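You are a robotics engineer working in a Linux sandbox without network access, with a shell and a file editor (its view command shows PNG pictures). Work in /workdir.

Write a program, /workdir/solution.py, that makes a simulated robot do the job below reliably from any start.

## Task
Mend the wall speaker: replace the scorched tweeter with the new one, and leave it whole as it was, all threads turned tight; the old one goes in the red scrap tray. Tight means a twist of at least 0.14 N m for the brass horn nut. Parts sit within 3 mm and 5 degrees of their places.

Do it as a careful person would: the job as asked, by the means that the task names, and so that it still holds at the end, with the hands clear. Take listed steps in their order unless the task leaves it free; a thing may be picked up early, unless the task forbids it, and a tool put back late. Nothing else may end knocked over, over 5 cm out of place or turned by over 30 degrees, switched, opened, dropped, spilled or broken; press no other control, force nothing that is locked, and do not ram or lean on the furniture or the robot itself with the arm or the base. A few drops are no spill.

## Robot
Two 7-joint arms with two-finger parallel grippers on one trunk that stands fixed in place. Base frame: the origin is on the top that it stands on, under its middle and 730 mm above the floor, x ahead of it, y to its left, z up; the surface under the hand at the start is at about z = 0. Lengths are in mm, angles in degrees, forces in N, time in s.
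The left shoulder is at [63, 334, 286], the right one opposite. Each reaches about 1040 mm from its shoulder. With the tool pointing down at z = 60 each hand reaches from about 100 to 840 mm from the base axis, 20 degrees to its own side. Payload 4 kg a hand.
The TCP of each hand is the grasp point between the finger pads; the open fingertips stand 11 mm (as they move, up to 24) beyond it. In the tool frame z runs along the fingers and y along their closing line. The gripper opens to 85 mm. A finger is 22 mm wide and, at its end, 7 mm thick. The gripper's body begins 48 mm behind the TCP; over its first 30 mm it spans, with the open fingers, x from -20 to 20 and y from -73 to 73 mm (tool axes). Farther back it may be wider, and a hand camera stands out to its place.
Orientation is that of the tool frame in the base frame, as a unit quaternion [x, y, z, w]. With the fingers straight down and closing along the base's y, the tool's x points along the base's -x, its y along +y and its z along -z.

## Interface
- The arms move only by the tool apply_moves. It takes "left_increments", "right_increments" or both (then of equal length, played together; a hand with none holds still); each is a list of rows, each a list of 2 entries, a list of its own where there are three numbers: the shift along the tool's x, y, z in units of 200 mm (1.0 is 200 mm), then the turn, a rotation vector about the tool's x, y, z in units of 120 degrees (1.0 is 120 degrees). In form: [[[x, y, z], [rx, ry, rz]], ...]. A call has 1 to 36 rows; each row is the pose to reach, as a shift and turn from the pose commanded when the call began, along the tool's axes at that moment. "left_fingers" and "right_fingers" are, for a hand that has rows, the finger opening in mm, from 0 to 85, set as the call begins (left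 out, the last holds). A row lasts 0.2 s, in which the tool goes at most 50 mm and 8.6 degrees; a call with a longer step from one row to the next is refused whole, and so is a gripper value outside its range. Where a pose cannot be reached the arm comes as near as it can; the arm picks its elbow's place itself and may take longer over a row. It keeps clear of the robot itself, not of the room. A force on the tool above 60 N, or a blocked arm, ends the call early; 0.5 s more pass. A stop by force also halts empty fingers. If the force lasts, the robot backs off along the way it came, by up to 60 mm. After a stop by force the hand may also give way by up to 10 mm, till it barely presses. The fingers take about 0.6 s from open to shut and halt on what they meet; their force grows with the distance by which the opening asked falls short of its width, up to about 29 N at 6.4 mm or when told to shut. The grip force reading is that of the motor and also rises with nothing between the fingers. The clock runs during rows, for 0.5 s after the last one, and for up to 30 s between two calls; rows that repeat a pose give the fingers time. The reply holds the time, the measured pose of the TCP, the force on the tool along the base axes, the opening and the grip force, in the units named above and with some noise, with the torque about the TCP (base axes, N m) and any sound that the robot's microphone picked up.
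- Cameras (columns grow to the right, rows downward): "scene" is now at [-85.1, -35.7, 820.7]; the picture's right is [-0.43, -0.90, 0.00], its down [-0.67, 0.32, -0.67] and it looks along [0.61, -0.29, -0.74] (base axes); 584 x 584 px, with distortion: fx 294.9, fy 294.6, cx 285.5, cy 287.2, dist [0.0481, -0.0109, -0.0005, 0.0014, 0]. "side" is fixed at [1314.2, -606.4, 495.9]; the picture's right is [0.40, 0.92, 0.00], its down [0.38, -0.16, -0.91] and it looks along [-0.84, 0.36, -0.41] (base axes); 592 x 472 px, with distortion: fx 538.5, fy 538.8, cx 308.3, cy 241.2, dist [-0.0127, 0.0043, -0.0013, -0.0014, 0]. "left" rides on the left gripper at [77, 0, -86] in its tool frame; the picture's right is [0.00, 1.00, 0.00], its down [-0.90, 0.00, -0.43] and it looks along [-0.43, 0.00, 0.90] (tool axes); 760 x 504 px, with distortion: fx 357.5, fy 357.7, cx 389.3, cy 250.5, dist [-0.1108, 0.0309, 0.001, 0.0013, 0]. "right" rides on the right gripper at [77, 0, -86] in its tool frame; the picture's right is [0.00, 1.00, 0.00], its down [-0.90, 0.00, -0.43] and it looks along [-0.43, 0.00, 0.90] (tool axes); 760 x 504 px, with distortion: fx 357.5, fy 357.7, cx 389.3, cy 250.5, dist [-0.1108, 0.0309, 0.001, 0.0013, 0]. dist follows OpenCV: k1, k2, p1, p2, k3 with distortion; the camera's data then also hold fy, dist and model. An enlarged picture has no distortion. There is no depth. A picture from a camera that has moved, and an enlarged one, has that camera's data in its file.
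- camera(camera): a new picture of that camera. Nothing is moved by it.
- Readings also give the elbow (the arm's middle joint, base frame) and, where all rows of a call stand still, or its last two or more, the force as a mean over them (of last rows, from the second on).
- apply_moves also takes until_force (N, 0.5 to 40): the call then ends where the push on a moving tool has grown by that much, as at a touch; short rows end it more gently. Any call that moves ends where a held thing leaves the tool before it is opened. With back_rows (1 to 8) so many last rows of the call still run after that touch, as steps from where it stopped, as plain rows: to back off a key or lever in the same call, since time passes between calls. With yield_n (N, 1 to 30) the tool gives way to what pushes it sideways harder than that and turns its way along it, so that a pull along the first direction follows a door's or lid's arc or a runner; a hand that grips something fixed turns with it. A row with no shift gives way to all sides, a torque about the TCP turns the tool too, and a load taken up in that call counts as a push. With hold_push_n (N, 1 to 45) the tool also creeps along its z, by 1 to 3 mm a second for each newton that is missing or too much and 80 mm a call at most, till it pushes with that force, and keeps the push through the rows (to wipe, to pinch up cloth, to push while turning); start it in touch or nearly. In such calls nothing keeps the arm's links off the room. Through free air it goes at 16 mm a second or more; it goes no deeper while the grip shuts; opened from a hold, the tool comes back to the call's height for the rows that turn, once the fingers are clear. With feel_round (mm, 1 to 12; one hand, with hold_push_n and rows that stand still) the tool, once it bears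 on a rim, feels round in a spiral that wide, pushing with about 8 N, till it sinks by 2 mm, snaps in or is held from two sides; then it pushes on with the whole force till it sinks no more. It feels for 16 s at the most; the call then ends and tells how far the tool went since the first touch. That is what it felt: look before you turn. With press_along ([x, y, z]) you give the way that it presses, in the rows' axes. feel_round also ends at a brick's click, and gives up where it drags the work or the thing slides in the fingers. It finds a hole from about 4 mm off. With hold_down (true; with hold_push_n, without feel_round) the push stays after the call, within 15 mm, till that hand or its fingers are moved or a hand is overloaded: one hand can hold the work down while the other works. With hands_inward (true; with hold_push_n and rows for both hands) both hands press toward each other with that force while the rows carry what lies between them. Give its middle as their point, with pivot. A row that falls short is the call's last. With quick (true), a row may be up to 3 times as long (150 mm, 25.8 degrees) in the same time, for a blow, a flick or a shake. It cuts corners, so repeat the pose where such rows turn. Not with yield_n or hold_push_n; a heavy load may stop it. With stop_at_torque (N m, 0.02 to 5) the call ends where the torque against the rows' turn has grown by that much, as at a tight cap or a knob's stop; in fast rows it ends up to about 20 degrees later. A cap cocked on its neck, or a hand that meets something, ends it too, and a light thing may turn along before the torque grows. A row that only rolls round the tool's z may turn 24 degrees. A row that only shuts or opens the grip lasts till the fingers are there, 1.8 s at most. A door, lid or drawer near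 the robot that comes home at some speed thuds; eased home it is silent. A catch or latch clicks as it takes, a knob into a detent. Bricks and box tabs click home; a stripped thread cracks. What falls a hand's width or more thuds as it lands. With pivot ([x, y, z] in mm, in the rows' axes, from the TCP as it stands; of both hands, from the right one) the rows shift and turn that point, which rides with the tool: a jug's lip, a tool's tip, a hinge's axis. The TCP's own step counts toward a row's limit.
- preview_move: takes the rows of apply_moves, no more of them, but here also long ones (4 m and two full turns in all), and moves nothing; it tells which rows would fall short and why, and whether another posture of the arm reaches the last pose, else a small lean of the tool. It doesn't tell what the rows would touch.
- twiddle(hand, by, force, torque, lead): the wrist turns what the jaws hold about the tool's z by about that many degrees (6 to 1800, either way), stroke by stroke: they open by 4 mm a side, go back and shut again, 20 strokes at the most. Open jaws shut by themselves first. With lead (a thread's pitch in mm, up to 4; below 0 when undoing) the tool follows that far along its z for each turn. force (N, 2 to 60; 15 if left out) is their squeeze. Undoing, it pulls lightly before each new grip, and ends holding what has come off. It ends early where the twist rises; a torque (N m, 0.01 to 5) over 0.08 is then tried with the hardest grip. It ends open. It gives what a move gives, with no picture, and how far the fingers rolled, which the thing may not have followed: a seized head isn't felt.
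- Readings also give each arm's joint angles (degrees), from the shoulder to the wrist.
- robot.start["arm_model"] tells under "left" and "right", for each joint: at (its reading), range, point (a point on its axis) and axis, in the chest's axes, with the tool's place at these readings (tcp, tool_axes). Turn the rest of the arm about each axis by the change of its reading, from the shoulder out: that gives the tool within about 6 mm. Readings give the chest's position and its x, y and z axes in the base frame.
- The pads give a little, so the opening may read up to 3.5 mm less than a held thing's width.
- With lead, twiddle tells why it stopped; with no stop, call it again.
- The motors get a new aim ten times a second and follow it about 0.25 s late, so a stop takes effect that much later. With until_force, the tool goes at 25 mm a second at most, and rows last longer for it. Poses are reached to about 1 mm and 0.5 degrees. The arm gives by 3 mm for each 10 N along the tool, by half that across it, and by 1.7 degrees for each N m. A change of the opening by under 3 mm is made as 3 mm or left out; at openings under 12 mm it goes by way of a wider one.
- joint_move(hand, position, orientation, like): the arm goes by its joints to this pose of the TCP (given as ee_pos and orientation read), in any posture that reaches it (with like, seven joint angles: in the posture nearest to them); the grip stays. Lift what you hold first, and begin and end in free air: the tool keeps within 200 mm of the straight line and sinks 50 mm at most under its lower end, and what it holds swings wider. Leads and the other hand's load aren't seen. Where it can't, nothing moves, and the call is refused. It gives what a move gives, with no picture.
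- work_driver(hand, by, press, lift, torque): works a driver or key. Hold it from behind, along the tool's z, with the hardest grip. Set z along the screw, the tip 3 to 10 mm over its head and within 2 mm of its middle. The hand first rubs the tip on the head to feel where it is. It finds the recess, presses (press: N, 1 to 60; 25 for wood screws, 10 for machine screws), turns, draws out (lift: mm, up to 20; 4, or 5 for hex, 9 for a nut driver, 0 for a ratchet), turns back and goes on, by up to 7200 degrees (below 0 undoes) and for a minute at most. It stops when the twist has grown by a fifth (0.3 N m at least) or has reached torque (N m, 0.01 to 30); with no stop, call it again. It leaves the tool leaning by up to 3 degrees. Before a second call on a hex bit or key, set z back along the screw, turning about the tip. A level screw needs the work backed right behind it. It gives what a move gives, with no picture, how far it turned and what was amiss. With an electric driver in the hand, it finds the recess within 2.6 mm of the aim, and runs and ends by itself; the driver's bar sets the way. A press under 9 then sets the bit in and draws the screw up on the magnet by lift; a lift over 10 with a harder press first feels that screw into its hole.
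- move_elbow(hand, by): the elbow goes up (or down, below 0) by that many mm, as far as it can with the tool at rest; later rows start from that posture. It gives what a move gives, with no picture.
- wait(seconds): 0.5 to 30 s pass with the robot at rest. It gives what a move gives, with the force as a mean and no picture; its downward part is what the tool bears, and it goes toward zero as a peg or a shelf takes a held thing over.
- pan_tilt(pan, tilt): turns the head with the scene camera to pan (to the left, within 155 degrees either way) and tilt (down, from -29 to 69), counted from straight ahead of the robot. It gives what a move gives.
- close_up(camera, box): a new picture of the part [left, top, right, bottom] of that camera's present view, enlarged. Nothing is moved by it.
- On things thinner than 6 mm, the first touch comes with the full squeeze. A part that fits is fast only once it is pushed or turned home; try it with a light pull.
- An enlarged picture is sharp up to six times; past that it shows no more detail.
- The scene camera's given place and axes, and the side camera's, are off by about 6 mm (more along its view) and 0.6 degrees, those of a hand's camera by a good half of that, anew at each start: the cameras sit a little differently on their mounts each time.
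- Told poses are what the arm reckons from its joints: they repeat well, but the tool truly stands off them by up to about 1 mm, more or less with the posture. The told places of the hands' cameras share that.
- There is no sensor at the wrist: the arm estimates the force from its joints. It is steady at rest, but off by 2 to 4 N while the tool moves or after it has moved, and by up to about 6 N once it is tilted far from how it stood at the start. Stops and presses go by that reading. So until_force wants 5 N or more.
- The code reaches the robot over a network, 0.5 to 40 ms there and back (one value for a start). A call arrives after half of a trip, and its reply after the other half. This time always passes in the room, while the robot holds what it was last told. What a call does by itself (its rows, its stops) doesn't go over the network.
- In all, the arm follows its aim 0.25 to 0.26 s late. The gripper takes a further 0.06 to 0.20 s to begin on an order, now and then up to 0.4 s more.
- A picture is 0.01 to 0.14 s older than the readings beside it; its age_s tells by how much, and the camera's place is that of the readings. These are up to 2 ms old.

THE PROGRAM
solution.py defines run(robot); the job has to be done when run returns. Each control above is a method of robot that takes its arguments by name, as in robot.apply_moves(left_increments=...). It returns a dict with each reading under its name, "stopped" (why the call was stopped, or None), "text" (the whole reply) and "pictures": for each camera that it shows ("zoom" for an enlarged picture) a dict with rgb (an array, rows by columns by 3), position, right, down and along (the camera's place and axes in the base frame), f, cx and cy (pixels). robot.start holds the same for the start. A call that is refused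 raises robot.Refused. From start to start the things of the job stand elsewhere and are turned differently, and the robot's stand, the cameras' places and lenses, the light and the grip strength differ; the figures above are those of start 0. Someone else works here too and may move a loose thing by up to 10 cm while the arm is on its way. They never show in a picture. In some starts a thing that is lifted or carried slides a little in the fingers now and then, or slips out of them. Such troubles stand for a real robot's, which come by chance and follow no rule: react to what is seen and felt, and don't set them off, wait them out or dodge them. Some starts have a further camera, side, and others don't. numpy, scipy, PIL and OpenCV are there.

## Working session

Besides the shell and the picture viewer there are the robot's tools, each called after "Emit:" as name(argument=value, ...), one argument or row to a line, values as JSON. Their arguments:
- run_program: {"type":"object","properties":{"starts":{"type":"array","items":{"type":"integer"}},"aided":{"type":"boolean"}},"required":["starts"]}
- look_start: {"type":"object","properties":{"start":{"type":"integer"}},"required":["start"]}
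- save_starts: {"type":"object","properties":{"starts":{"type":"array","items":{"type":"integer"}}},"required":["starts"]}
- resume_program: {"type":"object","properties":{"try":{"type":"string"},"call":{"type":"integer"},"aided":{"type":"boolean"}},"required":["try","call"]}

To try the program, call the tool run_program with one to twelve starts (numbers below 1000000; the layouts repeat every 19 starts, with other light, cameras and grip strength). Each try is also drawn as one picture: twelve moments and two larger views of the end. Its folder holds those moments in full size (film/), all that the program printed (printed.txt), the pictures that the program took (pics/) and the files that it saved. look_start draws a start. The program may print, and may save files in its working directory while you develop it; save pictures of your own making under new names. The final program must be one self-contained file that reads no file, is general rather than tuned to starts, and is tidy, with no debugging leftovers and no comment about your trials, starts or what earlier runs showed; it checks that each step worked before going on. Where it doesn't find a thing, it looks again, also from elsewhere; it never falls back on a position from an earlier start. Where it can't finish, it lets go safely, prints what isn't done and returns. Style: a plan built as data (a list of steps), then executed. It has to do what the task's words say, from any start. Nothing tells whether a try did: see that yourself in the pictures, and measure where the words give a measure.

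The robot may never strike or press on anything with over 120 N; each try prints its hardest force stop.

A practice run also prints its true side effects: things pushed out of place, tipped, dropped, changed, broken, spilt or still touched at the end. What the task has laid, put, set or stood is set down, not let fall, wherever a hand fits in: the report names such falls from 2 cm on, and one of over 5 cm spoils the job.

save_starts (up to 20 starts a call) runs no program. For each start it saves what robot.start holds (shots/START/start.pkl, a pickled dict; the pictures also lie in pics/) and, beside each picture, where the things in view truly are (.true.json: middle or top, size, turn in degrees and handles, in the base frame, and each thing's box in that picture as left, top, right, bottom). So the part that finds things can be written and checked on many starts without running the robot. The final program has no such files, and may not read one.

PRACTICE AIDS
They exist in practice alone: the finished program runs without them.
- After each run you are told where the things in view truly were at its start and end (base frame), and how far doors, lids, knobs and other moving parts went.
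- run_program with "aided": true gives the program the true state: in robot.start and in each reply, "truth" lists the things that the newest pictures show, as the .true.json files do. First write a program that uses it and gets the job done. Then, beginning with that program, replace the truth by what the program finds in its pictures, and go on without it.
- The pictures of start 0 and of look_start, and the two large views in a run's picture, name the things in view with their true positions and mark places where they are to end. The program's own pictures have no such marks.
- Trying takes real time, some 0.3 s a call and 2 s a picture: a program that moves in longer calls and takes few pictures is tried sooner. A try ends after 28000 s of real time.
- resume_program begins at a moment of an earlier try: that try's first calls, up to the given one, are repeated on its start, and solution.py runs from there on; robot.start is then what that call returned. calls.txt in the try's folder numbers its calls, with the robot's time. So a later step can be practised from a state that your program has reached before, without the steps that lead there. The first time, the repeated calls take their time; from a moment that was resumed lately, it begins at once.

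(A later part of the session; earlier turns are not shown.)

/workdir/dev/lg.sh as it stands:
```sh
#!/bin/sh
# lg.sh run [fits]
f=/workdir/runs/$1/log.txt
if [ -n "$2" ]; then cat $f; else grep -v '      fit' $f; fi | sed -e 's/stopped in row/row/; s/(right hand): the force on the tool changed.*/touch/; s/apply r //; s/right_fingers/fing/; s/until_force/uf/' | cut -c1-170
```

View /workdir/pics/ov.png

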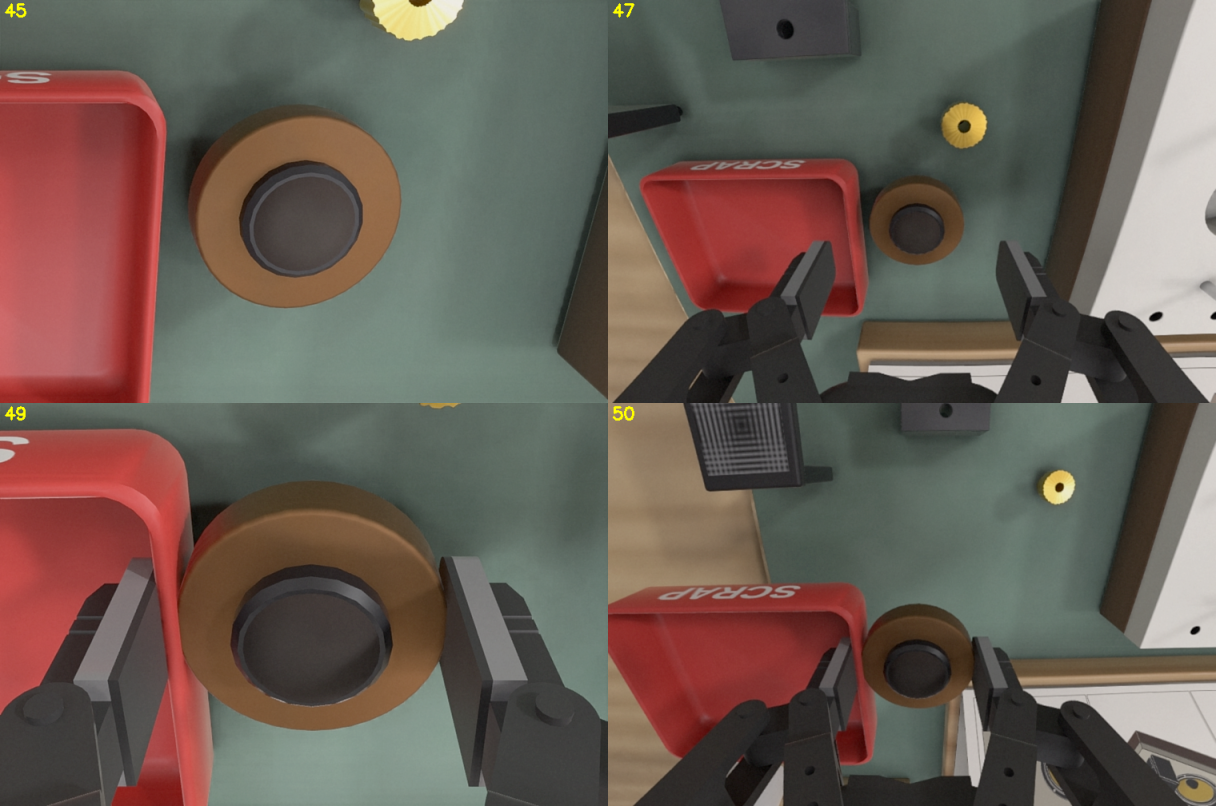

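```bash
cd /workdir; grep -n "fit tray" runs/047_start172/log.txt | head -12; for r in runs/047_*; do echo $r $(grep "fit tray" $r/log.txt | awk '$(NF-3)>0.55' | sed 's/ d \[.*sup/ sup/; s/ free.*//; s/fit tray//; s/t0.0 0.0//' | head -4| tr '\n' ';'); done
```

```text
31:      fit tray p2 [242.7 48.0 10.0 y0.0 t0.0 0.0] d [-1.28 -1.6   0.  ] [ 0.    0.   -2.73] sup 0.54 25 free 110001
32:      fit tray p4 [220.3 49.4 10.0 y0.0 t0.0 0.0] d [ 2.74 -1.39  0.  ] [ 0.    0.   -2.75] sup 0.71 53 free 110001
428:      fit tray p50 [218.4 49.4 10.0 y0.7 t0.0 0.0] d [-1.7  -0.02  0.  ] [0.   0.   0.74] sup 0.03 1 free 110001
429:      fit tray p50 [439.7 128.2 10.0 y-28.2 t0.0 0.0] d [-9.18 -1.92  0.  ] [ 0.    0.   17.07] sup 0.03 1 free 110001
430:      fit tray p50 [319.2 93.1 10.0 y0.2 t0.0 0.0] d [-2.51  6.2   0.  ] [ 0.    0.   -2.54] sup 0.04 1 free 110001
431:      fit tray p50 [367.1 102.6 10.0 y16.3 t0.0 0.0] d [-0.54  5.7   0.  ] [0.   0.   1.59] sup 0.00 0 free 110001
432:      fit tray p50 [250.5 208.3 10.0 y-114.8 t0.0 0.0] d [11.63 -9.82  0.  ] [0.   0.   8.48] sup 0.07 3 free 110001
433:      fit tray p50 [260.0 214.0 10.0 y-57.8 t0.0 0.0] d [ -9.6  -12.28   0.  ] [ 0.    0.   -0.56] sup 0.03 1 free 110001
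434:      fit tray p50 [280.1 227.1 10.0 y0.1 t0.0 0.0] d [-13.32  10.95  -0.  ] [ 0.    0.   57.38] sup 0.00 0 free 110001
437:      fit tray p51 [323.6 47.6 10.0 y17.7 t0.0 0.0] d [1.06 1.1  0.  ] [ 0.    0.   -9.04] sup 0.00 0 free 110001
438:      fit tray p51 [323.7 345.5 10.0 y-100.3 t0.0 0.0] d [ 3.02 11.93  0.  ] [  0.     0.   -19.05] sup 0.60 32 free 110001
439:      fit tray p51 [580.4 212.9 10.0 y-122.3 t0.0 0.0] d [-0.85 -0.13  0.  ] [ 0.    0.   12.95] sup 0.18 11 free 110001
runs/047_start164 p2 [241.2 49.2 10.0 y-0.4 ] sup 0.93 43; p41 [241.7 46.9 10.0 y0.0 ] sup 0.88 36;
runs/047_start165 p2 [241.3 48.6 10.0 y0.1 ] sup 0.93 43; p41 [241.8 48.2 10.0 y-0.1 ] sup 0.93 37;
runs/047_start166 p4 [238.8 49.0 10.0 y0.0 ] sup 0.88 74; p50 [241.9 49.7 10.0 y0.1 ] sup 0.97 37;
runs/047_start168 p4 [240.3 49.2 10.0 y0.2 ] sup 0.88 83; p41 [241.7 50.3 10.0 y-0.1 ] sup 0.94 34;
runs/047_start169 p2 [243.8 48.2 10.0 y-0.1 ] sup 0.91 42; p41 [241.9 45.4 10.0 y-0.1 ] sup 0.93 37;
runs/047_start170 p2 [241.8 49.5 10.0 y-0.8 ] sup 0.93 43; p41 [241.5 46.9 10.0 y-0.0 ] sup 0.90 36;
runs/047_start171 p2 [242.9 49.0 10.0 y-0.1 ] sup 0.57 26; p41 [241.7 50.3 10.0 y0.1 ] sup 0.92 35;
runs/047_start172 p4 [220.3 49.4 10.0 y0.0 ] sup 0.71 53; p51 [323.7 345.5 10.0 y-100.3 ] sup 0.60 32;
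runs/047_start173 p2 [243.4 49.5 10.0 y-0.5 ] sup 0.89 41; p41 [241.7 46.5 10.0 y0.0 ] sup 0.93 37;
runs/047_start174 p2 [243.9 49.4 10.0 y-0.0 ] sup 0.80 37; p52 [242.1 50.2 10.0 y-0.0 ] sup 0.95 35;
runs/047_start175 p2 [243.9 49.5 10.0 y-0.4 ] sup 0.78 36; p41 [241.6 51.4 10.0 y-0.1 ] sup 0.95 36;
```

```bash
cd /workdir; sh dev/lg.sh 047_start173 | awk '/=== step 8/{p=1} p' | head -42; echo; sh dev/lg.sh 047_start165 | awk '/=== step 8/{p=1} p' | grep -v PIC | head -90
```

```text
=== step 8 call 183
> fit_part new tweeter
> approach new tweeter
> best_grasp new tweeter
      pinch 0 [-379.5 -28.2 46.7 y-150.0 t40.0 0.0] 76 cpu 0.2
  c184 t684 [242.3 46.9 209.9 y-90.0 t0.2 0.4] o66.5 F [-0.2, 1.0, -1.7] q3 -15 q5 4 q7 29   
  c185 t688 joint r [-324.2 4.5 210.1 y-149.8 t39.8 -0.0] o66.5 F [0.3, 2.0, -0.5] q3 0 q5 -9 q7 14   
  c186 t690 [-323.7 4.4 122.5 y-149.8 t39.8 -0.0] o76.3 F [0.1, 1.7, -0.2] q3 -2 q5 -10 q7 17 {'fing': 76.0}  
  c187 PIC 44 zoom 1.0
  c188 t691 [-361.1 -18.2 70.4 y-149.8 t39.8 -0.0] o76.3 F [-0.3, 0.5, -1.2] q3 0 q5 -10 q7 15   
  c189 PIC 45 zoom 1.0
  c190 t692 [-362.2 -18.6 69.5 y-149.8 t39.8 -0.0] o76.3 F [-0.4, 0.8, -0.9] q3 0 q5 -10 q7 15   
  c191 t696 [-379.1 -28.8 46.6 y-149.8 t39.8 -0.0] o76.3 F [0.4, 1.8, -1.0] q3 0 q5 -10 q7 14 {'uf': 6}  
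  c192 PIC 46 zoom 1.0
> close_on new tweeter
  c193 t698 [-379.2 -28.4 46.9 y-149.8 t39.8 -0.0] o51.6 F [0.3, 1.5, -1.1] q3 0 q5 -10 q7 14 {'fing': 0.0}  
  c194 PIC 47 zoom 1.5
     grip [-17.82   0.13  33.17] lean 39.9 seen [-18.12   0.07  33.2 ]
  c195 t700 [-378.6 -28.1 58.4 y-149.8 t39.8 -0.0] o51.6 F [1.0, 1.6, -4.2] q3 0 q5 -9 q7 14 {'uf': 25}  
> insert new tweeter
  c196 t702 [-379.0 -27.3 128.3 y-149.7 t39.8 0.1] o13.2 F [0.5, 1.6, -1.9] q3 1 q5 -9 q7 13  STOP row 5 (right hand): the held thing left the tool; the commanded pose is
!  insert Trouble('the part has slipped from the fingers')
!  fit_part Trouble('the part has slipped from the fingers')
> recover new tweeter
  c197 t703 wait r [-379.1 -27.4 128.5 y-149.8 t39.9 -0.0] o0.0 F [0.3, 2.3, -2.0] q3 1 q5 -9 q7 13 {'seconds': 1}  heard: thud, thud
> let_go
  c198 t704 [-379.1 -27.4 128.5 y-149.8 t39.9 -0.0] o13.9 F [0.1, 1.7, -1.9] q3 1 q5 -9 q7 13 {'fing': 14.0}  
  c199 t706 [-362.5 -17.5 150.8 y-149.8 t39.9 -0.0] o13.9 F [0.1, 1.8, -1.0] q3 0 q5 -9 q7 13   
  c200 t707 [-337.2 -3.0 185.9 y-149.8 t39.9 -0.0] o13.9 F [0.4, 1.4, -2.4] q3 0 q5 -9 q7 14   
  c201 t709 [-337.1 -2.9 209.1 y-149.8 t39.9 -0.0] o13.9 F [0.3, 1.9, -1.4] q3 0 q5 -9 q7 14   
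  c202 t712 joint r [0.5 -0.2 289.7 y-90.2 t0.0 0.3] o13.9 F [1.1, 0.2, -1.1] q3 -2 q5 1 q7 51   
  c203 t715 [0.3 0.1 290.2 y-90.2 t-0.0 0.1] o84.8 F [0.7, 0.4, -1.6] q3 -2 q5 1 q7 51 {'fing': 85.0}  
  c204 PIC 48 zoom 1.0
=== step 8 call 204
> fit_part new tweeter
> approach new tweeter
> search new tweeter
  c205 t718 joint r [-323.3 23.7 210.1 y-157.2 t35.0 0.2] o84.8 F [0.4, 1.8, -2.3] q3 2 q5 -2 q7 1   
  c206 t719 [-323.1 23.9 204.8 y-157.8 t34.9 0.1] o84.8 F [0.8, 0.5, -1.1] q3 0 q5 0 q7 0 {'fing': 85.0}  
  c207 PIC 49 zoom 1.0
  c208 t721 [-238.6 7.0 234.9 y-154.1 t20.1 0.2] o84.8 F [-0.1, 1.5, -1.4] q3 0 q5 0 q7 0 {'fing': 85.0}  
  c209 PIC 50 zoom 1.0

=== step 8 call 176
> fit_part new tweeter
> approach new tweeter
> best_grasp new tweeter
      pinch 0 [-303.1 -88.9 47.1 y-150.0 t30.0 0.0] 76 cpu 0.2
  c177 t665 [242.5 47.4 140.1 y-90.1 t-0.2 0.2] o66.3 F [0.6, 1.1, 0.5] q3 -14 q5 7 q7 27   
  c178 t668 [-258.9 -64.3 139.1 y-149.8 t29.8 0.2] o66.3 F [0.9, -0.9, 0.6] q3 4 q5 -5 q7 3   
  c179 t670 [-259.1 -64.7 133.1 y-149.8 t29.8 0.2] o76.4 F [0.3, -0.9, 0.6] q3 4 q5 -5 q7 3 {'fing': 76.0}  
  c181 t671 [-288.1 -81.1 73.6 y-149.8 t29.8 0.2] o76.4 F [0.2, 0.7, 0.2] q3 4 q5 -5 q7 3   
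  c183 t672 [-289.2 -81.5 72.1 y-149.8 t29.8 0.2] o76.4 F [1.1, 0.7, 0.4] q3 4 q5 -5 q7 3   
  c184 t674 [-289.2 -81.5 72.3 y-149.8 t29.8 0.2] o76.4 F [1.2, 0.8, 0.2] q3 4 q5 -5 q7 3   
  c185 t675 [-290.1 -80.8 72.7 y-149.8 t29.8 0.2] o76.4 F [0.6, 1.0, 1.6] q3 4 q5 -5 q7 3   
  c186 t678 [-303.7 -88.4 46.2 y-149.8 t29.8 0.2] o76.4 F [-0.6, 0.4, 0.8] q3 4 q5 -5 q7 2 {'uf': 6}  
> close_on new tweeter
  c188 t680 [-303.4 -88.6 46.1 y-149.8 t29.8 0.2] o51.5 F [-0.2, 0.7, 1.8] q3 4 q5 -5 q7 2 {'fing': 0.0}  
     grip [-13.09   0.06  34.1 ] lean 29.9 seen [-13.27   0.06  33.76]
  c190 t682 [-303.4 -88.3 57.5 y-149.8 t29.8 0.2] o51.5 F [0.4, 0.2, -1.6] q3 4 q5 -5 q7 2 {'uf': 25}  
> insert new tweeter
  c191 t683 [-301.0 -86.8 123.8 y-149.8 t29.9 0.3] o0.0 F [1.8, -0.6, -0.8] q3 4 q5 -5 q7 2  STOP row 4 (right hand): the held thing left the tool; the commanded pose is 
!  insert Trouble('the part has slipped from the fingers')
!  fit_part Trouble('the part has slipped from the fingers')
> recover new tweeter
  c192 t685 wait r [-301.2 -86.8 124.0 y-149.8 t29.8 0.2] o0.0 F [2.0, 0.0, 0.3] q3 4 q5 -5 q7 2 {'seconds': 1}  
> let_go
  c193 t686 [-301.2 -86.8 124.0 y-149.8 t29.8 0.2] o14.0 F [2.2, 0.0, 0.3] q3 4 q5 -5 q7 2 {'fing': 14.0}  
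  c194 t687 [-288.0 -79.7 150.3 y-149.8 t29.8 0.2] o14.0 F [1.9, -0.3, 0.6] q3 4 q5 -5 q7 2   
  c195 t688 [-268.8 -68.7 189.1 y-149.8 t29.8 0.2] o14.0 F [0.7, -1.0, -1.4] q3 4 q5 -4 q7 2   
  c196 t692 [-0.2 -0.1 290.5 y-90.2 t0.1 -0.1] o84.8 F [0.7, 0.2, 1.2] q3 -9 q5 5 q7 49 {'fing': 85.0}  
=== step 8 call 197
> fit_part new tweeter
> approach new tweeter
> search new tweeter
  c198 t694 [-265.0 -31.7 216.5 y-152.3 t29.9 0.0] o84.8 F [0.5, 0.8, -1.7] q3 4 q5 -5 q7 2 {'fing': 85.0}  
  c200 t696 [-181.3 -55.0 242.1 y-147.8 t15.0 0.1] o84.8 F [0.8, 0.1, 0.5] q3 4 q5 -4 q7 1 {'fing': 85.0}  
  c202 t710 [-315.5 -53.3 145.8 y-152.7 t30.2 0.0] o84.8 F [1.8, -0.5, -1.7] q3 5 q5 -5 q7 2 {'fing': 85.0}  
  c204 t712 [-205.9 -66.4 159.4 y-148.2 t15.0 -0.1] o84.8 F [0.3, -1.4, -0.4] q3 4 q5 -4 q7 1 {'fing': 85.0}  
      found [-305.5 -84.5 29.0 y29.1 t0.0 0.0] tilt 0 low 10.0 cpu 24.4
> best_grasp new tweeter
      pinch 0 [-301.2 -80.3 47.1 y-135.0 t30.0 0.0] 76 cpu 0.2
  c206 t726 [-265.8 -44.8 133.5 y-135.0 t30.0 -0.1] o75.9 F [-0.1, 0.8, -1.3] q3 -5 q5 -8 q7 25 {'fing': 76.0}  
  c208 t727 [-289.1 -68.9 74.6 y-135.0 t30.0 -0.1] o75.9 F [1.1, -0.8, 1.0] q3 -4 q5 -8 q7 24   
  c210 t729 [-290.8 -69.7 72.7 y-135.0 t30.0 -0.1] o75.9 F [1.4, 0.8, 1.2] q3 -4 q5 -8 q7 24   
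  c211 t732 [-300.9 -80.5 46.9 y-135.0 t30.0 -0.1] o75.9 F [-0.3, -0.3, -1.3] q3 -4 q5 -7 q7 24 {'uf': 6}  
> close_on new tweeter
  c213 t733 [-300.9 -80.5 47.0 y-134.8 t30.0 0.1] o51.2 F [-1.2, 0.7, -1.4] q3 -4 q5 -7 q7 24 {'fing': 0.0}  
     grip [-13.35   0.1   34.97] lean 30.0 seen [-13.3   -0.03  34.41]
  c215 t735 [-301.5 -79.8 58.6 y-134.8 t30.0 0.1] o51.2 F [0.5, -1.2, -2.9] q3 -4 q5 -7 q7 24 {'uf': 25}  
> insert new tweeter
  c216 t737 [-297.5 -78.5 129.3 y-134.8 t29.9 -0.1] o51.2 F [-0.7, 1.0, -3.1] q3 -3 q5 -7 q7 22   
  c217 t741 [-0.2 5.5 130.0 y-89.6 t29.7 0.1] o51.2 F [1.0, -0.7, -3.1] q3 -34 q5 -6 q7 71   
  c218 t742 [-0.2 5.3 129.3 y-89.8 t29.7 0.1] o51.2 F [1.1, -0.8, -2.4] q3 -34 q5 -6 q7 71   
> check_grip
     grip [-17.41   1.1   34.88] lean 37.3 seen [-17.36   0.96  34.27]
  c221 t746 [-0.5 7.7 113.7 y-91.3 t37.1 -1.8] o51.2 F [1.5, -0.3, -1.3] q3 -42 q5 -9 q7 78   
  c222 t747 [-0.1 7.5 106.2 y-91.3 t37.2 -1.9] o51.2 F [-0.3, 0.4, 0.9] q3 -41 q5 -9 q7 79 {'uf': 5} STOP row 5 touch
  c223 t748 [0.2 7.5 105.4 y-91.3 t37.1 -1.8] o51.2 F [0.4, 0.3, -0.6] q3 -41 q5 -9 q7 79 {'uf': 5} STOP row 3 touch
> check_grip
     grip [-17.41   1.1   34.88] lean 37.3 seen [-17.36   0.96  34.27]
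  c225 t750 [0.2 7.2 117.2 y-91.1 t37.1 -1.8] o51.2 F [2.2, 0.9, -3.7] q3 -42 q5 -9 q7 78   
> check_grip
     grip [-16.52   1.22  36.01] lean 33.9 seen [-16.49   1.07  35.41]
  c228 t751 [-0.5 5.9 114.9 y-91.2 t34.1 -1.8] o51.2 F [-0.5, -0.3, -2.3] q3 -39 q5 -8 q7 75   
  c229 t753 [0.0 6.1 106.9 y-91.2 t34.2 -1.7] o51.2 F [0.7, -0.9, 0.9] q3 -38 q5 -8 q7 75 {'uf': 5} STOP row 6 touch
  c230 t754 [0.1 6.5 106.6 y-91.3 t34.0 -2.0] o50.7 F [0.7, -0.3, -2.6] q3 -38 q5 -8 q7 75 {'uf': 5} STOP row 3 touch
> check_grip
     grip [-16.52   1.22  36.01] lean 33.9 seen [-16.49   1.07  35.41]
  c232 t756 [-0.4 6.1 117.7 y-91.3 t34.1 -2.0] o50.7 F [0.5, 0.2, -3.1] q3 -39 q5 -8 q7 75   
> check_grip
     grip [-16.52   1.22  36.01] lean 33.9 seen [-16.49   1.07  35.41]
  c235 t757 [-0.3 7.4 114.0 y-91.2 t33.5 -1.9] o50.7 F [1.6, -0.1, -2.4] q3 -38 q5 -8 q7 75   
  c236 t759 [-0.6 7.8 95.4 y-91.2 t33.5 -1.9] o50.7 F [0.6, -1.3, 0.7] q3 -38 q5 -7 q7 75 {'uf': 5} STOP row 10 touch
  c237 t761 [-1.0 7.4 94.7 y-91.1 t33.9 -1.8] o51.2 F [-0.3, -1.1, 1.0] q3 -38 q5 -8 q7 76 {'uf': 5} STOP row 3 touch
  c238 t763 [-0.3 7.7 94.6 y-91.0 t34.0 -1.9] o51.2 F [0.8, -2.0, -0.2] q3 -38 q5 -7 q7 76   
> let_go
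  c239 t764 [-0.3 7.7 94.5 y-91.0 t34.0 -1.9] o65.3 F [0.9, -1.9, -1.2] q3 -38 q5 -7 q7 76 {'fing': 65.0}  
  c240 t766 [-1.3 24.3 119.4 y-91.1 t33.9 -1.8] o65.3 F [1.1, 0.0, -3.1] q3 -39 q5 -8 q7 76   
  c241 t767 [-2.0 49.4 156.4 y-91.2 t34.0 -1.9] o65.3 F [0.7, -0.9, -1.4] q3 -41 q5 -9 q7 77   
> check_seated new tweeter
> search new tweeter
  c243 t768 [-2.9 49.9 210.3 y-91.1 t34.1 -2.0] o65.3 F [0.5, -0.8, 0.3] q3 -42 q5 -10 q7 74   
  c244 t771 joint r [-70.3 -0.2 250.2 y-90.0 t-0.1 0.1] o65.3 F [1.9, -0.6, -1.3] q3 0 q5 0 q7 56   
  c245 t772 [-70.3 -0.2 250.1 y-90.0 t-0.0 0.1] o85.3 F [1.8, -1.0, -1.4] q3 0 q5 0 q7 56 {'fing': 85.0}  
  c247 t774 [70.1 0.7 249.6 y-90.0 t-0.0 0.1] o85.3 F [0.7, 1.0, -0.7] q3 -2 q5 1 q7 47 {'fing': 85.0}  
  c249 t777 [-69.6 0.6 209.3 y-90.0 t-0.1 0.1] o85.3 F [1.8, 1.0, 2.4] q3 -1 q5 0 q7 56 {'fing': 85.0}  
  c251 t778 [70.6 0.1 209.1 y-90.0 t-0.0 0.1] o85.3 F [0.9, 0.8, -0.3] q3 -2 q5 1 q7 47 {'fing': 85.0}  
      found [-0.0 -0.0 73.0 y0.0 t0.0 0.0] tilt 0 low 54.0 cpu 11.3
=== step 9 call 252
> fit_part spacer ring
> approach spacer ring
> best_grasp spacer ring
```

```bash
cd /workdir; for r in 164 166 168 169 170 171 174 175; do echo "== $r"; sh dev/lg.sh 047_start$r f | awk '/=== step 8/{p=1} /=== step 9/{p=0} p' | awk '/> close_on/{p=1} p' | grep -E "grip \[|touch|search|stand_up|joint|free 111111|let_go" | sed 's/ F \[[^]]*\]//' | cut -c1-130; done
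```

```text
== 164
     grip [ 5.7   0.16 35.69] lean 15.0 seen [ 6.53  0.19 35.05]
     grip [ 6.1   0.18 38.03] lean 16.4 seen [ 6.88  0.21 37.39]
  c197 t707 [-0.3 -5.2 93.3 y-90.3 t-16.3 0.0] o50.8 q3 19 q5 -3 q7 51 {'uf': 5} STOP row 11 touch
  c198 t709 [-0.0 -4.8 93.3 y-89.7 t-16.2 0.1] o50.8 q3 19 q5 -3 q7 51 {'uf': 5} STOP row 3 touch
> let_go
      fit new tweeter p50 [1.4 -0.1 52.9 y0.0 t1.4 -0.2] d [ 1.37 -0.05 -1.1 ] [-0.19 -1.37 -0.  ] sup 0.76 121 free 111111
== 166
     grip [-13.24   0.29  35.2 ] lean 29.8 seen [-13.28   0.25  34.63]
     grip [-13.24   0.29  35.2 ] lean 29.8 seen [-13.28   0.25  34.63]
  c226 t743 [-0.2 5.8 94.0 y-90.1 t29.7 -0.0] o51.2 q3 -34 q5 -5 q7 71 {'uf': 5} STOP row 10 touch
  c227 t744 [-0.5 5.7 93.9 y-90.1 t29.7 -0.0] o51.2 q3 -34 q5 -5 q7 71 {'uf': 5} STOP row 3 touch
> let_go
      fit new tweeter p59 [-0.1 0.2 51.7 y0.0 t-0.9 0.2] d [-0.07  0.19 -2.3 ] [ 0.19  0.92 -0.  ] sup 0.80 145 free 111111
== 168
     grip [-9.54 -0.18 37.9 ] lean 20.3 seen [-12.    -0.16  37.21]
     grip [-9.54 -0.18 37.9 ] lean 20.3 seen [-12.    -0.16  37.21]
  c193 t690 [-0.4 4.2 110.0 y-90.0 t20.5 -0.1] o51.2 q3 -24 q5 -3 q7 63 {'uf': 5} STOP row 4 touch
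  c194 t692 [0.1 4.2 93.7 y-89.7 t20.4 0.0] o51.2 q3 -24 q5 -2 q7 64 {'uf': 5} STOP row 9 touch
  c195 t694 [0.2 4.3 93.7 y-89.7 t20.5 -0.0] o51.2 q3 -24 q5 -2 q7 64 {'uf': 5} STOP row 2 touch
> let_go
      fit new tweeter p50 [-0.4 0.1 52.4 y0.0 t-1.4 0.1] d [-0.42  0.06 -1.56] [0.05 1.43 0.  ] sup 0.82 134 free 111111
== 169
     grip [-16.46   0.13  35.38] lean 35.0 seen [-16.56   0.2   35.15]
     grip [-16.46   0.13  35.38] lean 35.0 seen [-16.56   0.2   35.15]
  c205 t701 [-0.3 6.7 93.2 y-89.4 t35.1 -0.0] o51.2 q3 -38 q5 -6 q7 78 {'uf': 5} STOP row 10 touch
  c206 t702 [-0.0 6.9 93.3 y-89.2 t35.0 0.2] o51.2 q3 -38 q5 -6 q7 78 {'uf': 5} STOP row 2 touch
> let_go
      fit new tweeter p50 [-1.6 0.8 51.5 y0.0 t-2.1 2.6] d [-1.56  0.84 -2.51] [2.6  2.14 0.  ] sup 0.86 166 free 111111
> search new tweeter
  c213 t714 joint r [-51.2 10.8 248.9 y-149.4 t4.8 -0.0] o65.1 q3 0 q5 0 q7 0   
      fit new tweeter p51 [-0.7 -1.2 53.2 y-0.0 t-0.5 -2.3] d [-0.66 -1.17 -0.82] [-2.32  0.5   0.  ] sup 0.83 317 free 111111
      fit new tweeter p51 [-0.6 -1.3 53.3 y-0.0 t-0.4 -2.5] d [ -0.59  -1.28 -16.73] [-2.47  0.38  0.  ] sup 0.83 312 free 111111
      fit new tweeter p53 [-4.0 15.5 106.9 y22.9 t-12.3 64.4] d [0.19 7.6  1.11] [-3.39 -3.43 -0.  ] sup 0.12 37 free 111111
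      fit new tweeter p53 [-8.2 26.9 77.5 y139.1 t-58.6 -16.2] d [13.14  4.91  0.23] [ 3.98  8.91 -0.  ] sup 0.14 32 free 111111
      fit new tweeter p53 [16.7 16.4 87.3 y79.7 t-70.7 -8.7] d [6.6  3.7  1.84] [-1.25 -8.1   0.  ] sup 0.12 37 free 111111
      fit new tweeter p53 [-15.1 15.2 96.9 y50.1 t-12.3 65.3] d [ 3.02 -0.51 -0.3 ] [ 1.18 -1.01 -0.  ] sup 0.11 32 free 111111
      fit new tweeter p53 [-1.3 26.0 78.5 y170.2 t49.6 -38.8] d [-0.33 10.06 -1.55] [14.89 -2.92 -0.  ] sup 0.18 55 free 111111
      fit new tweeter p53 [1.4 18.8 98.9 y-3.3 t-24.6 54.3] d [-0.8  -1.95  1.63] [ 0.61 -4.45  0.  ] sup 0.15 42 free 111111
      fit new tweeter p53 [8.2 24.7 80.7 y158.6 t-0.2 -88.3] d [-5.17 11.73 -3.78] [ 1.65 11.67  0.  ] sup 0.10 31 free 111111
      fit new tweeter p53 [-14.8 11.2 105.4 y33.1 t26.5 50.8] d [ 1.12  9.81 -2.14] [-4.37  9.53 -0.  ] sup 0.10 21 free 111111
      fit new tweeter p53 [9.9 21.3 87.1 y-85.1 t70.8 9.5] d [-5.3  -0.95 -0.08] [-7.32 -1.06  0.  ] sup 0.10 33 free 111111
      fit new tweeter p53 [-11.0 20.7 91.5 y-151.0 t-0.6 -85.1] d [ 5.74  0.31 -0.34] [ -4.95 -13.29   0.  ] sup 0.10 31 free 1111
      fit new tweeter p53 [-4.8 25.8 77.5 y9.0 t-0.2 79.9] d [-0.22 -8.47 -1.63] [-10.07   1.76   0.  ] sup 0.16 52 free 111111
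      fit new tweeter p53 [21.7 9.3 82.4 y-33.1 t-68.4 18.3] d [ 9.48 -1.08  1.09] [ 2.08 -0.33 -0.  ] sup 0.20 54 free 111111
      fit new tweeter p53 [22.0 14.8 72.9 y-52.2 t0.5 83.3] d [  6.31 -10.46  -0.39] [-6.72 -8.76 -0.  ] sup 0.17 47 free 111111
      fit new tweeter p53 [17.2 19.4 82.5 y-39.0 t-52.0 37.9] d [ 6.01 -3.68 -3.51] [ 5.4 -6.1  0. ] sup 0.13 39 free 111111
      fit new tweeter p53 [-22.9 -0.7 82.4 y84.0 t0.1 86.2] d [-1.63 -5.79  1.3 ] [-3.8  -1.58  0.  ] sup 0.18 53 free 111111
      fit new tweeter p53 [16.9 -42.9 73.9 y-162.1 t67.0 22.6] d [-4.99  6.03 -1.71] [ 12.63 -15.41  -0.  ] sup 0.10 19 free 11111
      fit new tweeter p53 [-17.1 16.2 89.9 y-133.7 t-0.0 -85.4] d [ 3.41 -5.93  0.82] [-4.63 -0.04  0.  ] sup 0.12 40 free 111111
      fit new tweeter p53 [-14.1 17.5 91.5 y49.3 t-65.7 23.9] d [ 2.44  2.32 -0.12] [ 3.    3.57 -0.  ] sup 0.15 41 free 111111
      fit new tweeter p53 [31.7 -32.6 78.5 y-136.4 t-0.0 80.1] d [-1.94 -3.79  2.37] [-9.95  0.5  -0.  ] sup 0.07 19 free 111111
      fit new tweeter p53 [10.4 -43.9 79.3 y13.1 t-17.7 -67.1] d [-7.24 -0.5   1.51] [-0.94  8.3  -0.  ] sup 0.11 34 free 111111
      fit new tweeter p53 [21.5 1.0 93.4 y-74.6 t-10.4 72.7] d [2.17 2.33 0.56] [1.53 5.76 0.  ] sup 0.13 37 free 111111
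      fit new tweeter p53 [11.3 -39.4 62.8 y177.5 t-35.8 53.5] d [ 2.16 -0.4  -0.73] [18.78  3.32 -0.  ] sup 0.13 25 free 111111
      fit new tweeter p53 [21.1 -9.7 90.5 y75.1 t0.0 -84.6] d [-2.47 -2.73  0.58] [-5.42  0.91 -0.  ] sup 0.13 38 free 111111
      fit new tweeter p53 [-0.3 -0.4 52.9 y-13.4 t0.8 -1.7] d [-0.83 -1.83 -1.15] [-1.66 -0.76 -0.  ] sup 0.66 243 free 111111
      fit new tweeter p53 [24.3 -38.7 77.7 y7.1 t41.3 -29.3] d [ 3.19 -7.87  2.98] [ 3.04  2.49 -0.  ] sup 0.08 17 free 111111
      fit new tweeter p53 [-14.8 -3.2 67.0 y-118.5 t20.0 -29.4] d [-0.81 11.7   0.89] [23.98 -0.46 -0.  ] sup 0.29 68 free 111111
      fit new tweeter p53 [1.2 -32.5 72.8 y4.7 t-1.0 -26.4] d [ 1.87 -0.43 12.45] [23.75 -5.56  0.  ] sup 0.08 29 free 111111
      fit new tweeter p53 [-1.1 -37.2 54.1 y167.5 t0.1 80.8] d [ -2.78 -26.46  10.01] [-9.22 -0.69 -0.  ] sup 0.20 22 free 111111
      fit new tweeter p53 [16.4 -35.0 58.3 y17.1 t0.0 -82.7] d [ 6.01 18.57  5.76] [ 7.32 -0.1  -0.  ] sup 0.21 36 free 111111
      fit new tweeter p53 [1.7 -0.0 104.4 y18.5 t2.4 7.9] d [-1.94  2.54  1.7 ] [-7.87  2.39 -0.  ] sup 0.19 56 free 111111
      fit new tweeter p53 [-0.3 -0.5 53.0 y0.0 t0.3 -1.9] d [ 0.36  0.63 -0.17] [ 0.4  -0.77 -0.  ] sup 0.67 244 free 111111
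== 170
     grip [-9.39  0.02 34.52] lean 24.8 seen [-9.62  0.03 34.41]
     grip [-13.62   0.16  34.47] lean 32.3 seen [-13.85   0.18  34.32]
  c196 t696 [-0.4 7.4 103.4 y-90.1 t31.7 -0.3] o51.2 q3 -36 q5 -7 q7 74 {'uf': 5} STOP row 5 touch
  c197 t698 [-0.1 6.8 104.5 y-90.0 t31.9 -0.2] o51.2 q3 -36 q5 -7 q7 74 {'uf': 5} STOP row 3 touch
     grip [-13.62   0.16  34.47] lean 32.3 seen [-13.85   0.18  34.32]
     grip [-13.62   0.16  34.47] lean 32.3 seen [-13.85   0.18  34.32]
  c203 t702 [0.1 7.3 103.7 y-89.7 t32.2 0.2] o51.2 q3 -36 q5 -7 q7 75 {'uf': 5} STOP row 5 touch
  c204 t703 [0.2 7.7 103.2 y-89.7 t32.1 0.2] o51.2 q3 -36 q5 -7 q7 75 {'uf': 5} STOP row 3 touch
     grip [-13.62   0.16  34.47] lean 32.3 seen [-13.85   0.18  34.32]
     grip [-13.62   0.16  34.47] lean 32.3 seen [-13.85   0.18  34.32]
  c212 t710 [-0.4 8.0 102.7 y-89.8 t32.6 -0.0] o51.2 q3 -37 q5 -7 q7 75 {'uf': 5} STOP row 6 touch
  c213 t712 [0.0 8.5 93.1 y-89.8 t32.4 0.1] o51.2 q3 -37 q5 -7 q7 75 {'uf': 5} STOP row 6 touch
  c214 t713 [0.0 8.4 92.7 y-89.8 t32.3 0.1] o51.2 q3 -37 q5 -7 q7 75 {'uf': 5} STOP row 3 touch
> let_go
      fit new tweeter p56 [-0.4 -2.4 50.6 y-0.0 t-0.2 -4.5] d [-0.38 -2.37 -3.43] [-4.5   0.19 -0.  ] sup 0.83 144 free 111111
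> search new tweeter
  c221 t723 joint r [-69.7 0.0 249.6 y-89.9 t0.1 -0.1] o65.1 q3 0 q5 0 q7 56   
      fit new tweeter p57 [-0.4 -0.7 53.4 y0.0 t0.6 -2.4] d [-0.39 -0.74 -0.62] [-2.4  -0.62  0.  ] sup 0.79 297 free 111111
      fit new tweeter p57 [-0.4 -0.8 53.4 y0.0 t0.6 -2.4] d [ -0.37  -0.76 -16.6 ] [-2.43 -0.64  0.  ] sup 0.79 297 free 111111
      fit new tweeter p59 [5.0 17.8 102.3 y86.4 t-67.7 -7.6] d [-7.52 -1.55  0.1 ] [-0.86  0.19 -0.  ] sup 0.14 44 free 111111
      fit new tweeter p59 [19.8 12.3 86.3 y88.5 t-65.8 -17.9] d [3.1  9.22 0.06] [5.97 1.51 0.  ] sup 0.13 38 free 111111
      fit new tweeter p59 [2.0 20.6 93.1 y59.0 t-55.7 17.0] d [10.43 -1.59  4.01] [-12.34  -0.54  -0.  ] sup 0.14 37 free 111111
      fit new tweeter p59 [-3.0 22.3 88.4 y10.8 t0.6 60.0] d [-1.9  -8.71  3.3 ] [-2.89  7.04 -0.  ] sup 0.16 43 free 111111
      fit new tweeter p59 [-0.0 24.8 83.5 y-176.4 t32.6 -55.5] d [-4.46  2.26 -0.56] [-3.27  2.22 -0.  ] sup 0.11 31 free 111111
      fit new tweeter p59 [9.4 21.9 89.6 y153.8 t0.7 -85.6] d [-8.46  2.36 -1.39] [-4.41 17.6   0.  ] sup 0.11 35 free 111111
      fit new tweeter p59 [-17.3 15.2 90.9 y41.3 t12.5 69.3] d [ 0.9  -0.94  0.85] [-1.76  0.67 -0.  ] sup 0.11 34 free 111111
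      fit new tweeter p59 [6.5 18.0 100.9 y148.9 t-4.6 -69.1] d [5.86 9.71 0.12] [ 1.88 -5.12  0.  ] sup 0.14 42 free 111111
      fit new tweeter p59 [9.1 12.1 110.4 y-103.5 t58.5 10.2] d [ 4.64  1.41 -0.79] [ 1.47 -0.76  0.  ] sup 0.06 16 free 111111
      fit new tweeter p59 [-22.9 2.5 88.8 y153.1 t-78.4 2.1] d [ 3.82 -4.02  1.44] [-4.63  2.84 -0.  ] sup 0.14 39 free 111111
      fit new tweeter p59 [12.9 15.9 99.7 y137.7 t-0.3 -77.6] d [ 4.45 -6.74 -0.07] [-12.37  -3.25  -0.  ] sup 0.10 31 free 111111
      fit new tweeter p59 [-15.3 15.5 99.4 y-136.0 t0.1 -80.2] d [-0.85 -6.64  0.24] [-9.79  0.84  0.  ] sup 0.13 43 free 111111
      fit new tweeter p59 [20.8 3.8 88.2 y139.9 t64.6 -21.1] d [-5.7   0.66  1.82] [-0.58  4.23 -0.  ] sup 0.19 52 free 111111
      fit new tweeter p59 [12.7 15.3 92.5 y-19.6 t-51.5 22.9] d [ 1.09 -5.96  3.17] [-0.96  4.43 -0.  ] sup 0.12 31 free 111111
      fit new tweeter p59 [8.2 6.3 97.0 y154.9 t3.1 -32.9] d [0.23 4.55 5.19] [-7.49 -3.55 -0.  ] sup 0.19 35 free 111111
      fit new tweeter p59 [-23.3 2.8 83.9 y73.5 t-0.0 89.6] d [-4.81  1.22  0.43] [-0.35  5.3   0.  ] sup 0.14 41 free 111111
      fit new tweeter p59 [-8.8 16.8 69.9 y26.2 t9.5 73.3] d [  5.08 -11.93   2.44] [-10.44  -9.13  -0.  ] sup 0.15 39 free 111111
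      fit new tweeter p59 [-14.7 6.6 107.0 y44.6 t-22.0 52.2] d [-2.24  5.48  1.66] [ 2.31 -6.55 -0.  ] sup 0.14 37 free 111111
      fit new tweeter p59 [22.8 3.2 81.6 y-77.5 t-0.4 81.1] d [ 2.25 -0.29 -1.72] [ 8.86 -4.73 -0.  ] sup 0.20 49 free 111111
      fit new tweeter p59 [19.6 -8.8 91.7 y77.4 t0.5 -81.4] d [-1.27  0.21 -0.45] [-8.58  6.68  0.  ] sup 0.14 40 free 111111
      fit new tweeter p59 [19.1 12.0 84.1 y-174.3 t-80.5 -4.2] d [ 1.74 -2.18 -2.16] [-3.67  4.6   0.  ] sup 0.10 34 free 111111
      fit new tweeter p59 [-22.9 -7.0 85.1 y-78.1 t-0.2 -86.6] d [7.81 0.65 1.29] [-3.35 -6.4   0.  ] sup 0.15 41 free 111111
      fit new tweeter p59 [13.1 -13.8 83.5 y-123.5 t0.1 85.3] d [-2.57 -1.22  1.2 ] [ 4.72  2.53 -0.  ] sup 0.16 41 free 111111
      fit new tweeter p59 [-2.4 -39.4 60.4 y-169.9 t-0.2 82.2] d [  2.69 -21.88   8.38] [-7.76  2.52 -0.  ] sup 0.13 20 free 11111
      fit new tweeter p59 [-1.3 3.4 93.6 y15.1 t-2.4 11.8] d [-3.93 -1.15 11.69] [-11.78  -2.38  -0.  ] sup 0.38 98 free 111111
      fit new tweeter p59 [-21.2 -10.2 89.8 y110.2 t0.5 74.6] d [-1.86  5.82 -1.23] [15.36  3.39 -0.  ] sup 0.20 56 free 111111
      fit new tweeter p59 [-1.0 -0.5 53.7 y17.9 t-0.8 -1.8] d [-0.41 -1.27 -2.84] [-1.79  0.83  0.  ] sup 0.70 247 free 111111
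      fit new tweeter p59 [-8.0 -35.2 54.3 y164.1 t0.2 79.3] d [ -1.25 -19.6    9.07] [-10.72  -1.9    0.  ] sup 0.12 19 free 1111
      fit new tweeter p59 [-1.2 -7.5 97.4 y-84.2 t-18.9 1.5] d [-0.91  1.23 10.77] [ -1.53 -18.88  -0.  ] sup 0.21 63 free 111111
      fit new tweeter p59 [-1.2 3.4 93.7 y-43.8 t8.6 7.9] d [ 3.9  -1.    8.98] [-7.91  8.65  0.  ] sup 0.35 92 free 111111
      fit new tweeter p59 [-1.0 -0.5 53.7 y-0.0 t-0.3 -2.0] d [-0.67  0.22  0.31] [ 0.46  0.9  -0.  ] sup 0.68 246 free 111111
== 171
     grip [-3.05 -0.02 35.9 ] lean 9.7 seen [-3.    0.24 36.  ]
     grip [-3.05 -0.02 35.9 ] lean 9.7 seen [-3.    0.24 36.  ]
  c200 t704 [-0.5 3.3 92.7 y-90.0 t9.5 0.1] o51.6 q3 -15 q5 3 q7 53 {'uf': 5} STOP row 9 touch
  c201 t705 [-0.5 3.3 92.7 y-90.0 t9.5 0.1] o51.6 q3 -15 q5 3 q7 53 {'uf': 5} STOP row 3 touch
> let_go
      fit new tweeter p50 [-0.2 0.7 52.2 y0.0 t0.5 -0.0] d [-0.22  0.73 -1.78] [-0.04 -0.54 -0.  ] sup 0.85 151 free 111111
== 174
     grip [ 6.34  0.13 35.97] lean 15.1 seen [ 6.76  0.12 35.71]
     grip [ 6.34  0.13 35.97] lean 15.1 seen [ 6.76  0.12 35.71]
  c230 t772 [-0.4 -3.6 92.8 y-89.9 t-14.9 -0.0] o51.5 q3 7 q5 5 q7 46 {'uf': 5} STOP row 11 touch
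  c231 t774 [-0.2 -3.5 92.8 y-90.0 t-15.1 0.1] o51.5 q3 7 q5 5 q7 46 {'uf': 5} STOP row 3 touch
> let_go
      fit new tweeter p63 [0.9 0.7 52.9 y0.0 t1.3 -0.1] d [ 0.91  0.72 -1.09] [-0.09 -1.34 -0.  ] sup 0.71 118 free 111111
== 175
     grip [-13.91  -0.14  36.36] lean 30.0 seen [-13.9  -0.3  36. ]
     grip [-13.91  -0.14  36.36] lean 30.0 seen [-13.9  -0.3  36. ]
  c208 t722 [-0.6 6.7 93.5 y-90.0 t30.1 0.1] o51.1 q3 -36 q5 -3 q7 70 {'uf': 5} STOP row 11 touch
  c209 t723 [-0.5 6.8 93.5 y-90.0 t30.1 0.1] o51.1 q3 -36 q5 -3 q7 70 {'uf': 5} STOP row 3 touch
> let_go
      fit new tweeter p50 [-1.9 0.2 51.3 y-0.0 t-1.8 -0.3] d [-1.86  0.19 -2.73] [-0.28  1.8   0.  ] sup 0.83 159 free 111111
> search new tweeter
  c216 t734 joint r [-70.1 0.3 250.3 y-90.2 t-0.1 -0.1] o65.1 q3 0 q5 0 q7 56   
      fit new tweeter p51 [-0.6 -0.7 53.7 y0.0 t0.4 -2.4] d [-0.63 -0.74 -0.27] [-2.38 -0.44 -0.  ] sup 0.82 314 free 111111
      fit new tweeter p51 [-0.6 -0.7 53.7 y0.0 t0.4 -2.4] d [ -0.65  -0.75 -16.27] [-2.4  -0.41  0.  ] sup 0.81 312 free 111111
      fit new tweeter p53 [6.3 19.3 96.2 y61.3 t-68.4 -0.5] d [ 3.37 -2.2   1.33] [-1.82  1.92 -0.  ] sup 0.13 42 free 111111
      fit new tweeter p53 [7.5 19.7 98.3 y52.9 t-59.6 7.6] d [6.01 2.28 1.08] [ 2.17 -3.61  0.  ] sup 0.11 30 free 111111
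      fit new tweeter p53 [13.8 20.6 87.5 y68.6 t-70.0 -5.3] d [ 7.88 -0.73  1.35] [-1.82 -7.27  0.  ] sup 0.12 32 free 111111
      fit new tweeter p53 [1.3 21.2 93.6 y119.9 t-61.6 -18.9] d [-0.74 -2.59  0.86] [-2.    4.26  0.  ] sup 0.12 34 free 111111
      fit new tweeter p53 [-1.1 25.0 83.5 y176.8 t-8.6 -77.1] d [ 2.48  4.09 -0.12] [-6.03  1.    0.  ] sup 0.11 34 free 111111
      fit new tweeter p53 [-4.5 23.2 86.3 y6.0 t10.6 58.6] d [ -3.1  -19.06   7.27] [-7.22  4.12 -0.  ] sup 0.22 57 free 111111
      fit new tweeter p53 [-12.9 18.3 90.3 y164.3 t-58.4 -23.3] d [4.44 1.16 2.09] [4.07 0.04 0.  ] sup 0.16 50 free 111111
      fit new tweeter p53 [14.6 20.8 84.3 y148.7 t48.7 -41.1] d [-4.7  -3.35 -1.68] [-13.02   4.46   0.  ] sup 0.12 37 free 111111
      fit new tweeter p53 [-10.3 22.2 90.1 y-154.9 t-0.3 -86.6] d [ 4.71 -1.97 -0.16] [-3.45 -8.78  0.  ] sup 0.11 36 free 111111
      fit new tweeter p53 [-9.4 12.5 111.8 y56.3 t-22.3 42.1] d [-7.11  7.7  -3.99] [-5.58  2.91 -0.  ] sup 0.09 19 free 111111
      fit new tweeter p53 [-22.2 7.4 92.8 y67.3 t-3.6 73.2] d [-2.86  3.01  0.16] [ 2.73  5.79 -0.  ] sup 0.13 37 free 111111
      fit new tweeter p53 [-0.9 12.9 115.0 y-140.7 t52.1 -24.3] d [ 7.12 -4.75  1.35] [-2.86 -3.31 -0.  ] sup 0.18 55 free 111111
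      fit new tweeter p53 [-15.8 15.7 100.8 y-136.8 t0.1 -78.4] d [-0.12 -7.39  0.32] [-11.6    1.17  -0.  ] sup 0.14 45 free 1111
      fit new tweeter p53 [19.5 14.0 85.0 y125.6 t0.1 -88.5] d [-1.58  7.93 -3.42] [-1.54  9.4  -0.  ] sup 0.12 39 free 111111
      fit new tweeter p53 [22.4 2.0 89.6 y-38.9 t-66.6 18.1] d [5.2  4.95 0.75] [ 8.38 -4.5  -0.  ] sup 0.13 36 free 111111
      fit new tweeter p53 [-10.7 19.5 68.9 y-128.2 t-72.5 -14.9] d [12.95  5.67  0.51] [ 4.45 -4.6   0.  ] sup 0.15 35 free 111111
      fit new tweeter p53 [22.2 6.5 86.5 y104.3 t-0.0 -81.9] d [ 3.92  5.51 -2.41] [-8.13 -0.55 -0.  ] sup 0.17 47 free 111111
      fit new tweeter p53 [9.7 -44.1 74.3 y-137.7 t72.4 16.9] d [-4.83  0.92 -0.24] [ 6.25 -4.4   0.  ] sup 0.10 24 free 111111
      fit new tweeter p53 [18.4 -10.5 91.6 y76.7 t0.0 -85.7] d [-0.91  0.31  0.08] [-4.26  0.63  0.  ] sup 0.20 56 free 111111
      fit new tweeter p53 [-25.8 2.8 82.9 y-87.1 t-0.1 -83.4] d [-0.12  4.2  -1.03] [-6.57 -1.09 -0.  ] sup 0.09 24 free 111111
      fit new tweeter p53 [23.2 3.4 83.3 y-77.8 t-0.1 79.6] d [ 0.66  0.9  -2.44] [10.44 -1.56  0.  ] sup 0.17 45 free 111111
      fit new tweeter p53 [-1.0 2.9 96.4 y21.8 t-6.1 8.3] d [ 0.02 -1.72 17.38] [-8.29 -6.11  0.  ] sup 0.20 60 free 111111
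      fit new tweeter p53 [-6.3 -38.5 64.3 y172.6 t-0.1 82.8] d [  2.85 -15.14   7.14] [-7.25  1.    0.  ] sup 0.12 24 free 111111
      fit new tweeter p53 [-0.4 -0.7 53.9 y20.6 t0.1 -2.7] d [-0.76 -1.99 -1.18] [-2.71 -0.09 -0.  ] sup 0.68 243 free 111111
      fit new tweeter p53 [-1.3 3.8 93.6 y50.2 t-9.0 7.2] d [ 8.15 -4.12 12.79] [-5.43 -0.18 -0.  ] sup 0.32 89 free 111111
      fit new tweeter p53 [18.7 -11.0 90.8 y-107.0 t0.1 83.5] d [ 3.14  8.27 -0.99] [6.48 1.92 0.  ] sup 0.15 43 free 111111
      fit new tweeter p53 [-1.4 3.6 94.1 y-13.2 t2.2 11.2] d [ 1.53 -0.76 13.98] [-11.18   2.19  -0.  ] sup 0.30 83 free 111111
      fit new tweeter p53 [-19.0 -9.9 85.3 y108.5 t0.2 84.5] d [0.08 3.39 1.58] [ 5.52  4.52 -0.  ] sup 0.16 43 free 111111
      fit new tweeter p53 [-23.1 -34.5 63.9 y147.9 t-0.0 89.3] d [  0.1  -18.27   5.55] [-0.67  6.54  0.  ] sup 0.18 28 free 11111
      fit new tweeter p53 [11.5 -42.4 67.9 y21.6 t-0.3 -83.7] d [-0.28 16.07  2.59] [-6.32 -4.88  0.  ] sup 0.14 20 free 111111
      fit new tweeter p53 [-0.3 -0.7 53.9 y0.0 t1.1 -2.5] d [0.29 0.05 0.19] [-0.15 -0.66  0.  ] sup 0.68 245 free 111111
```

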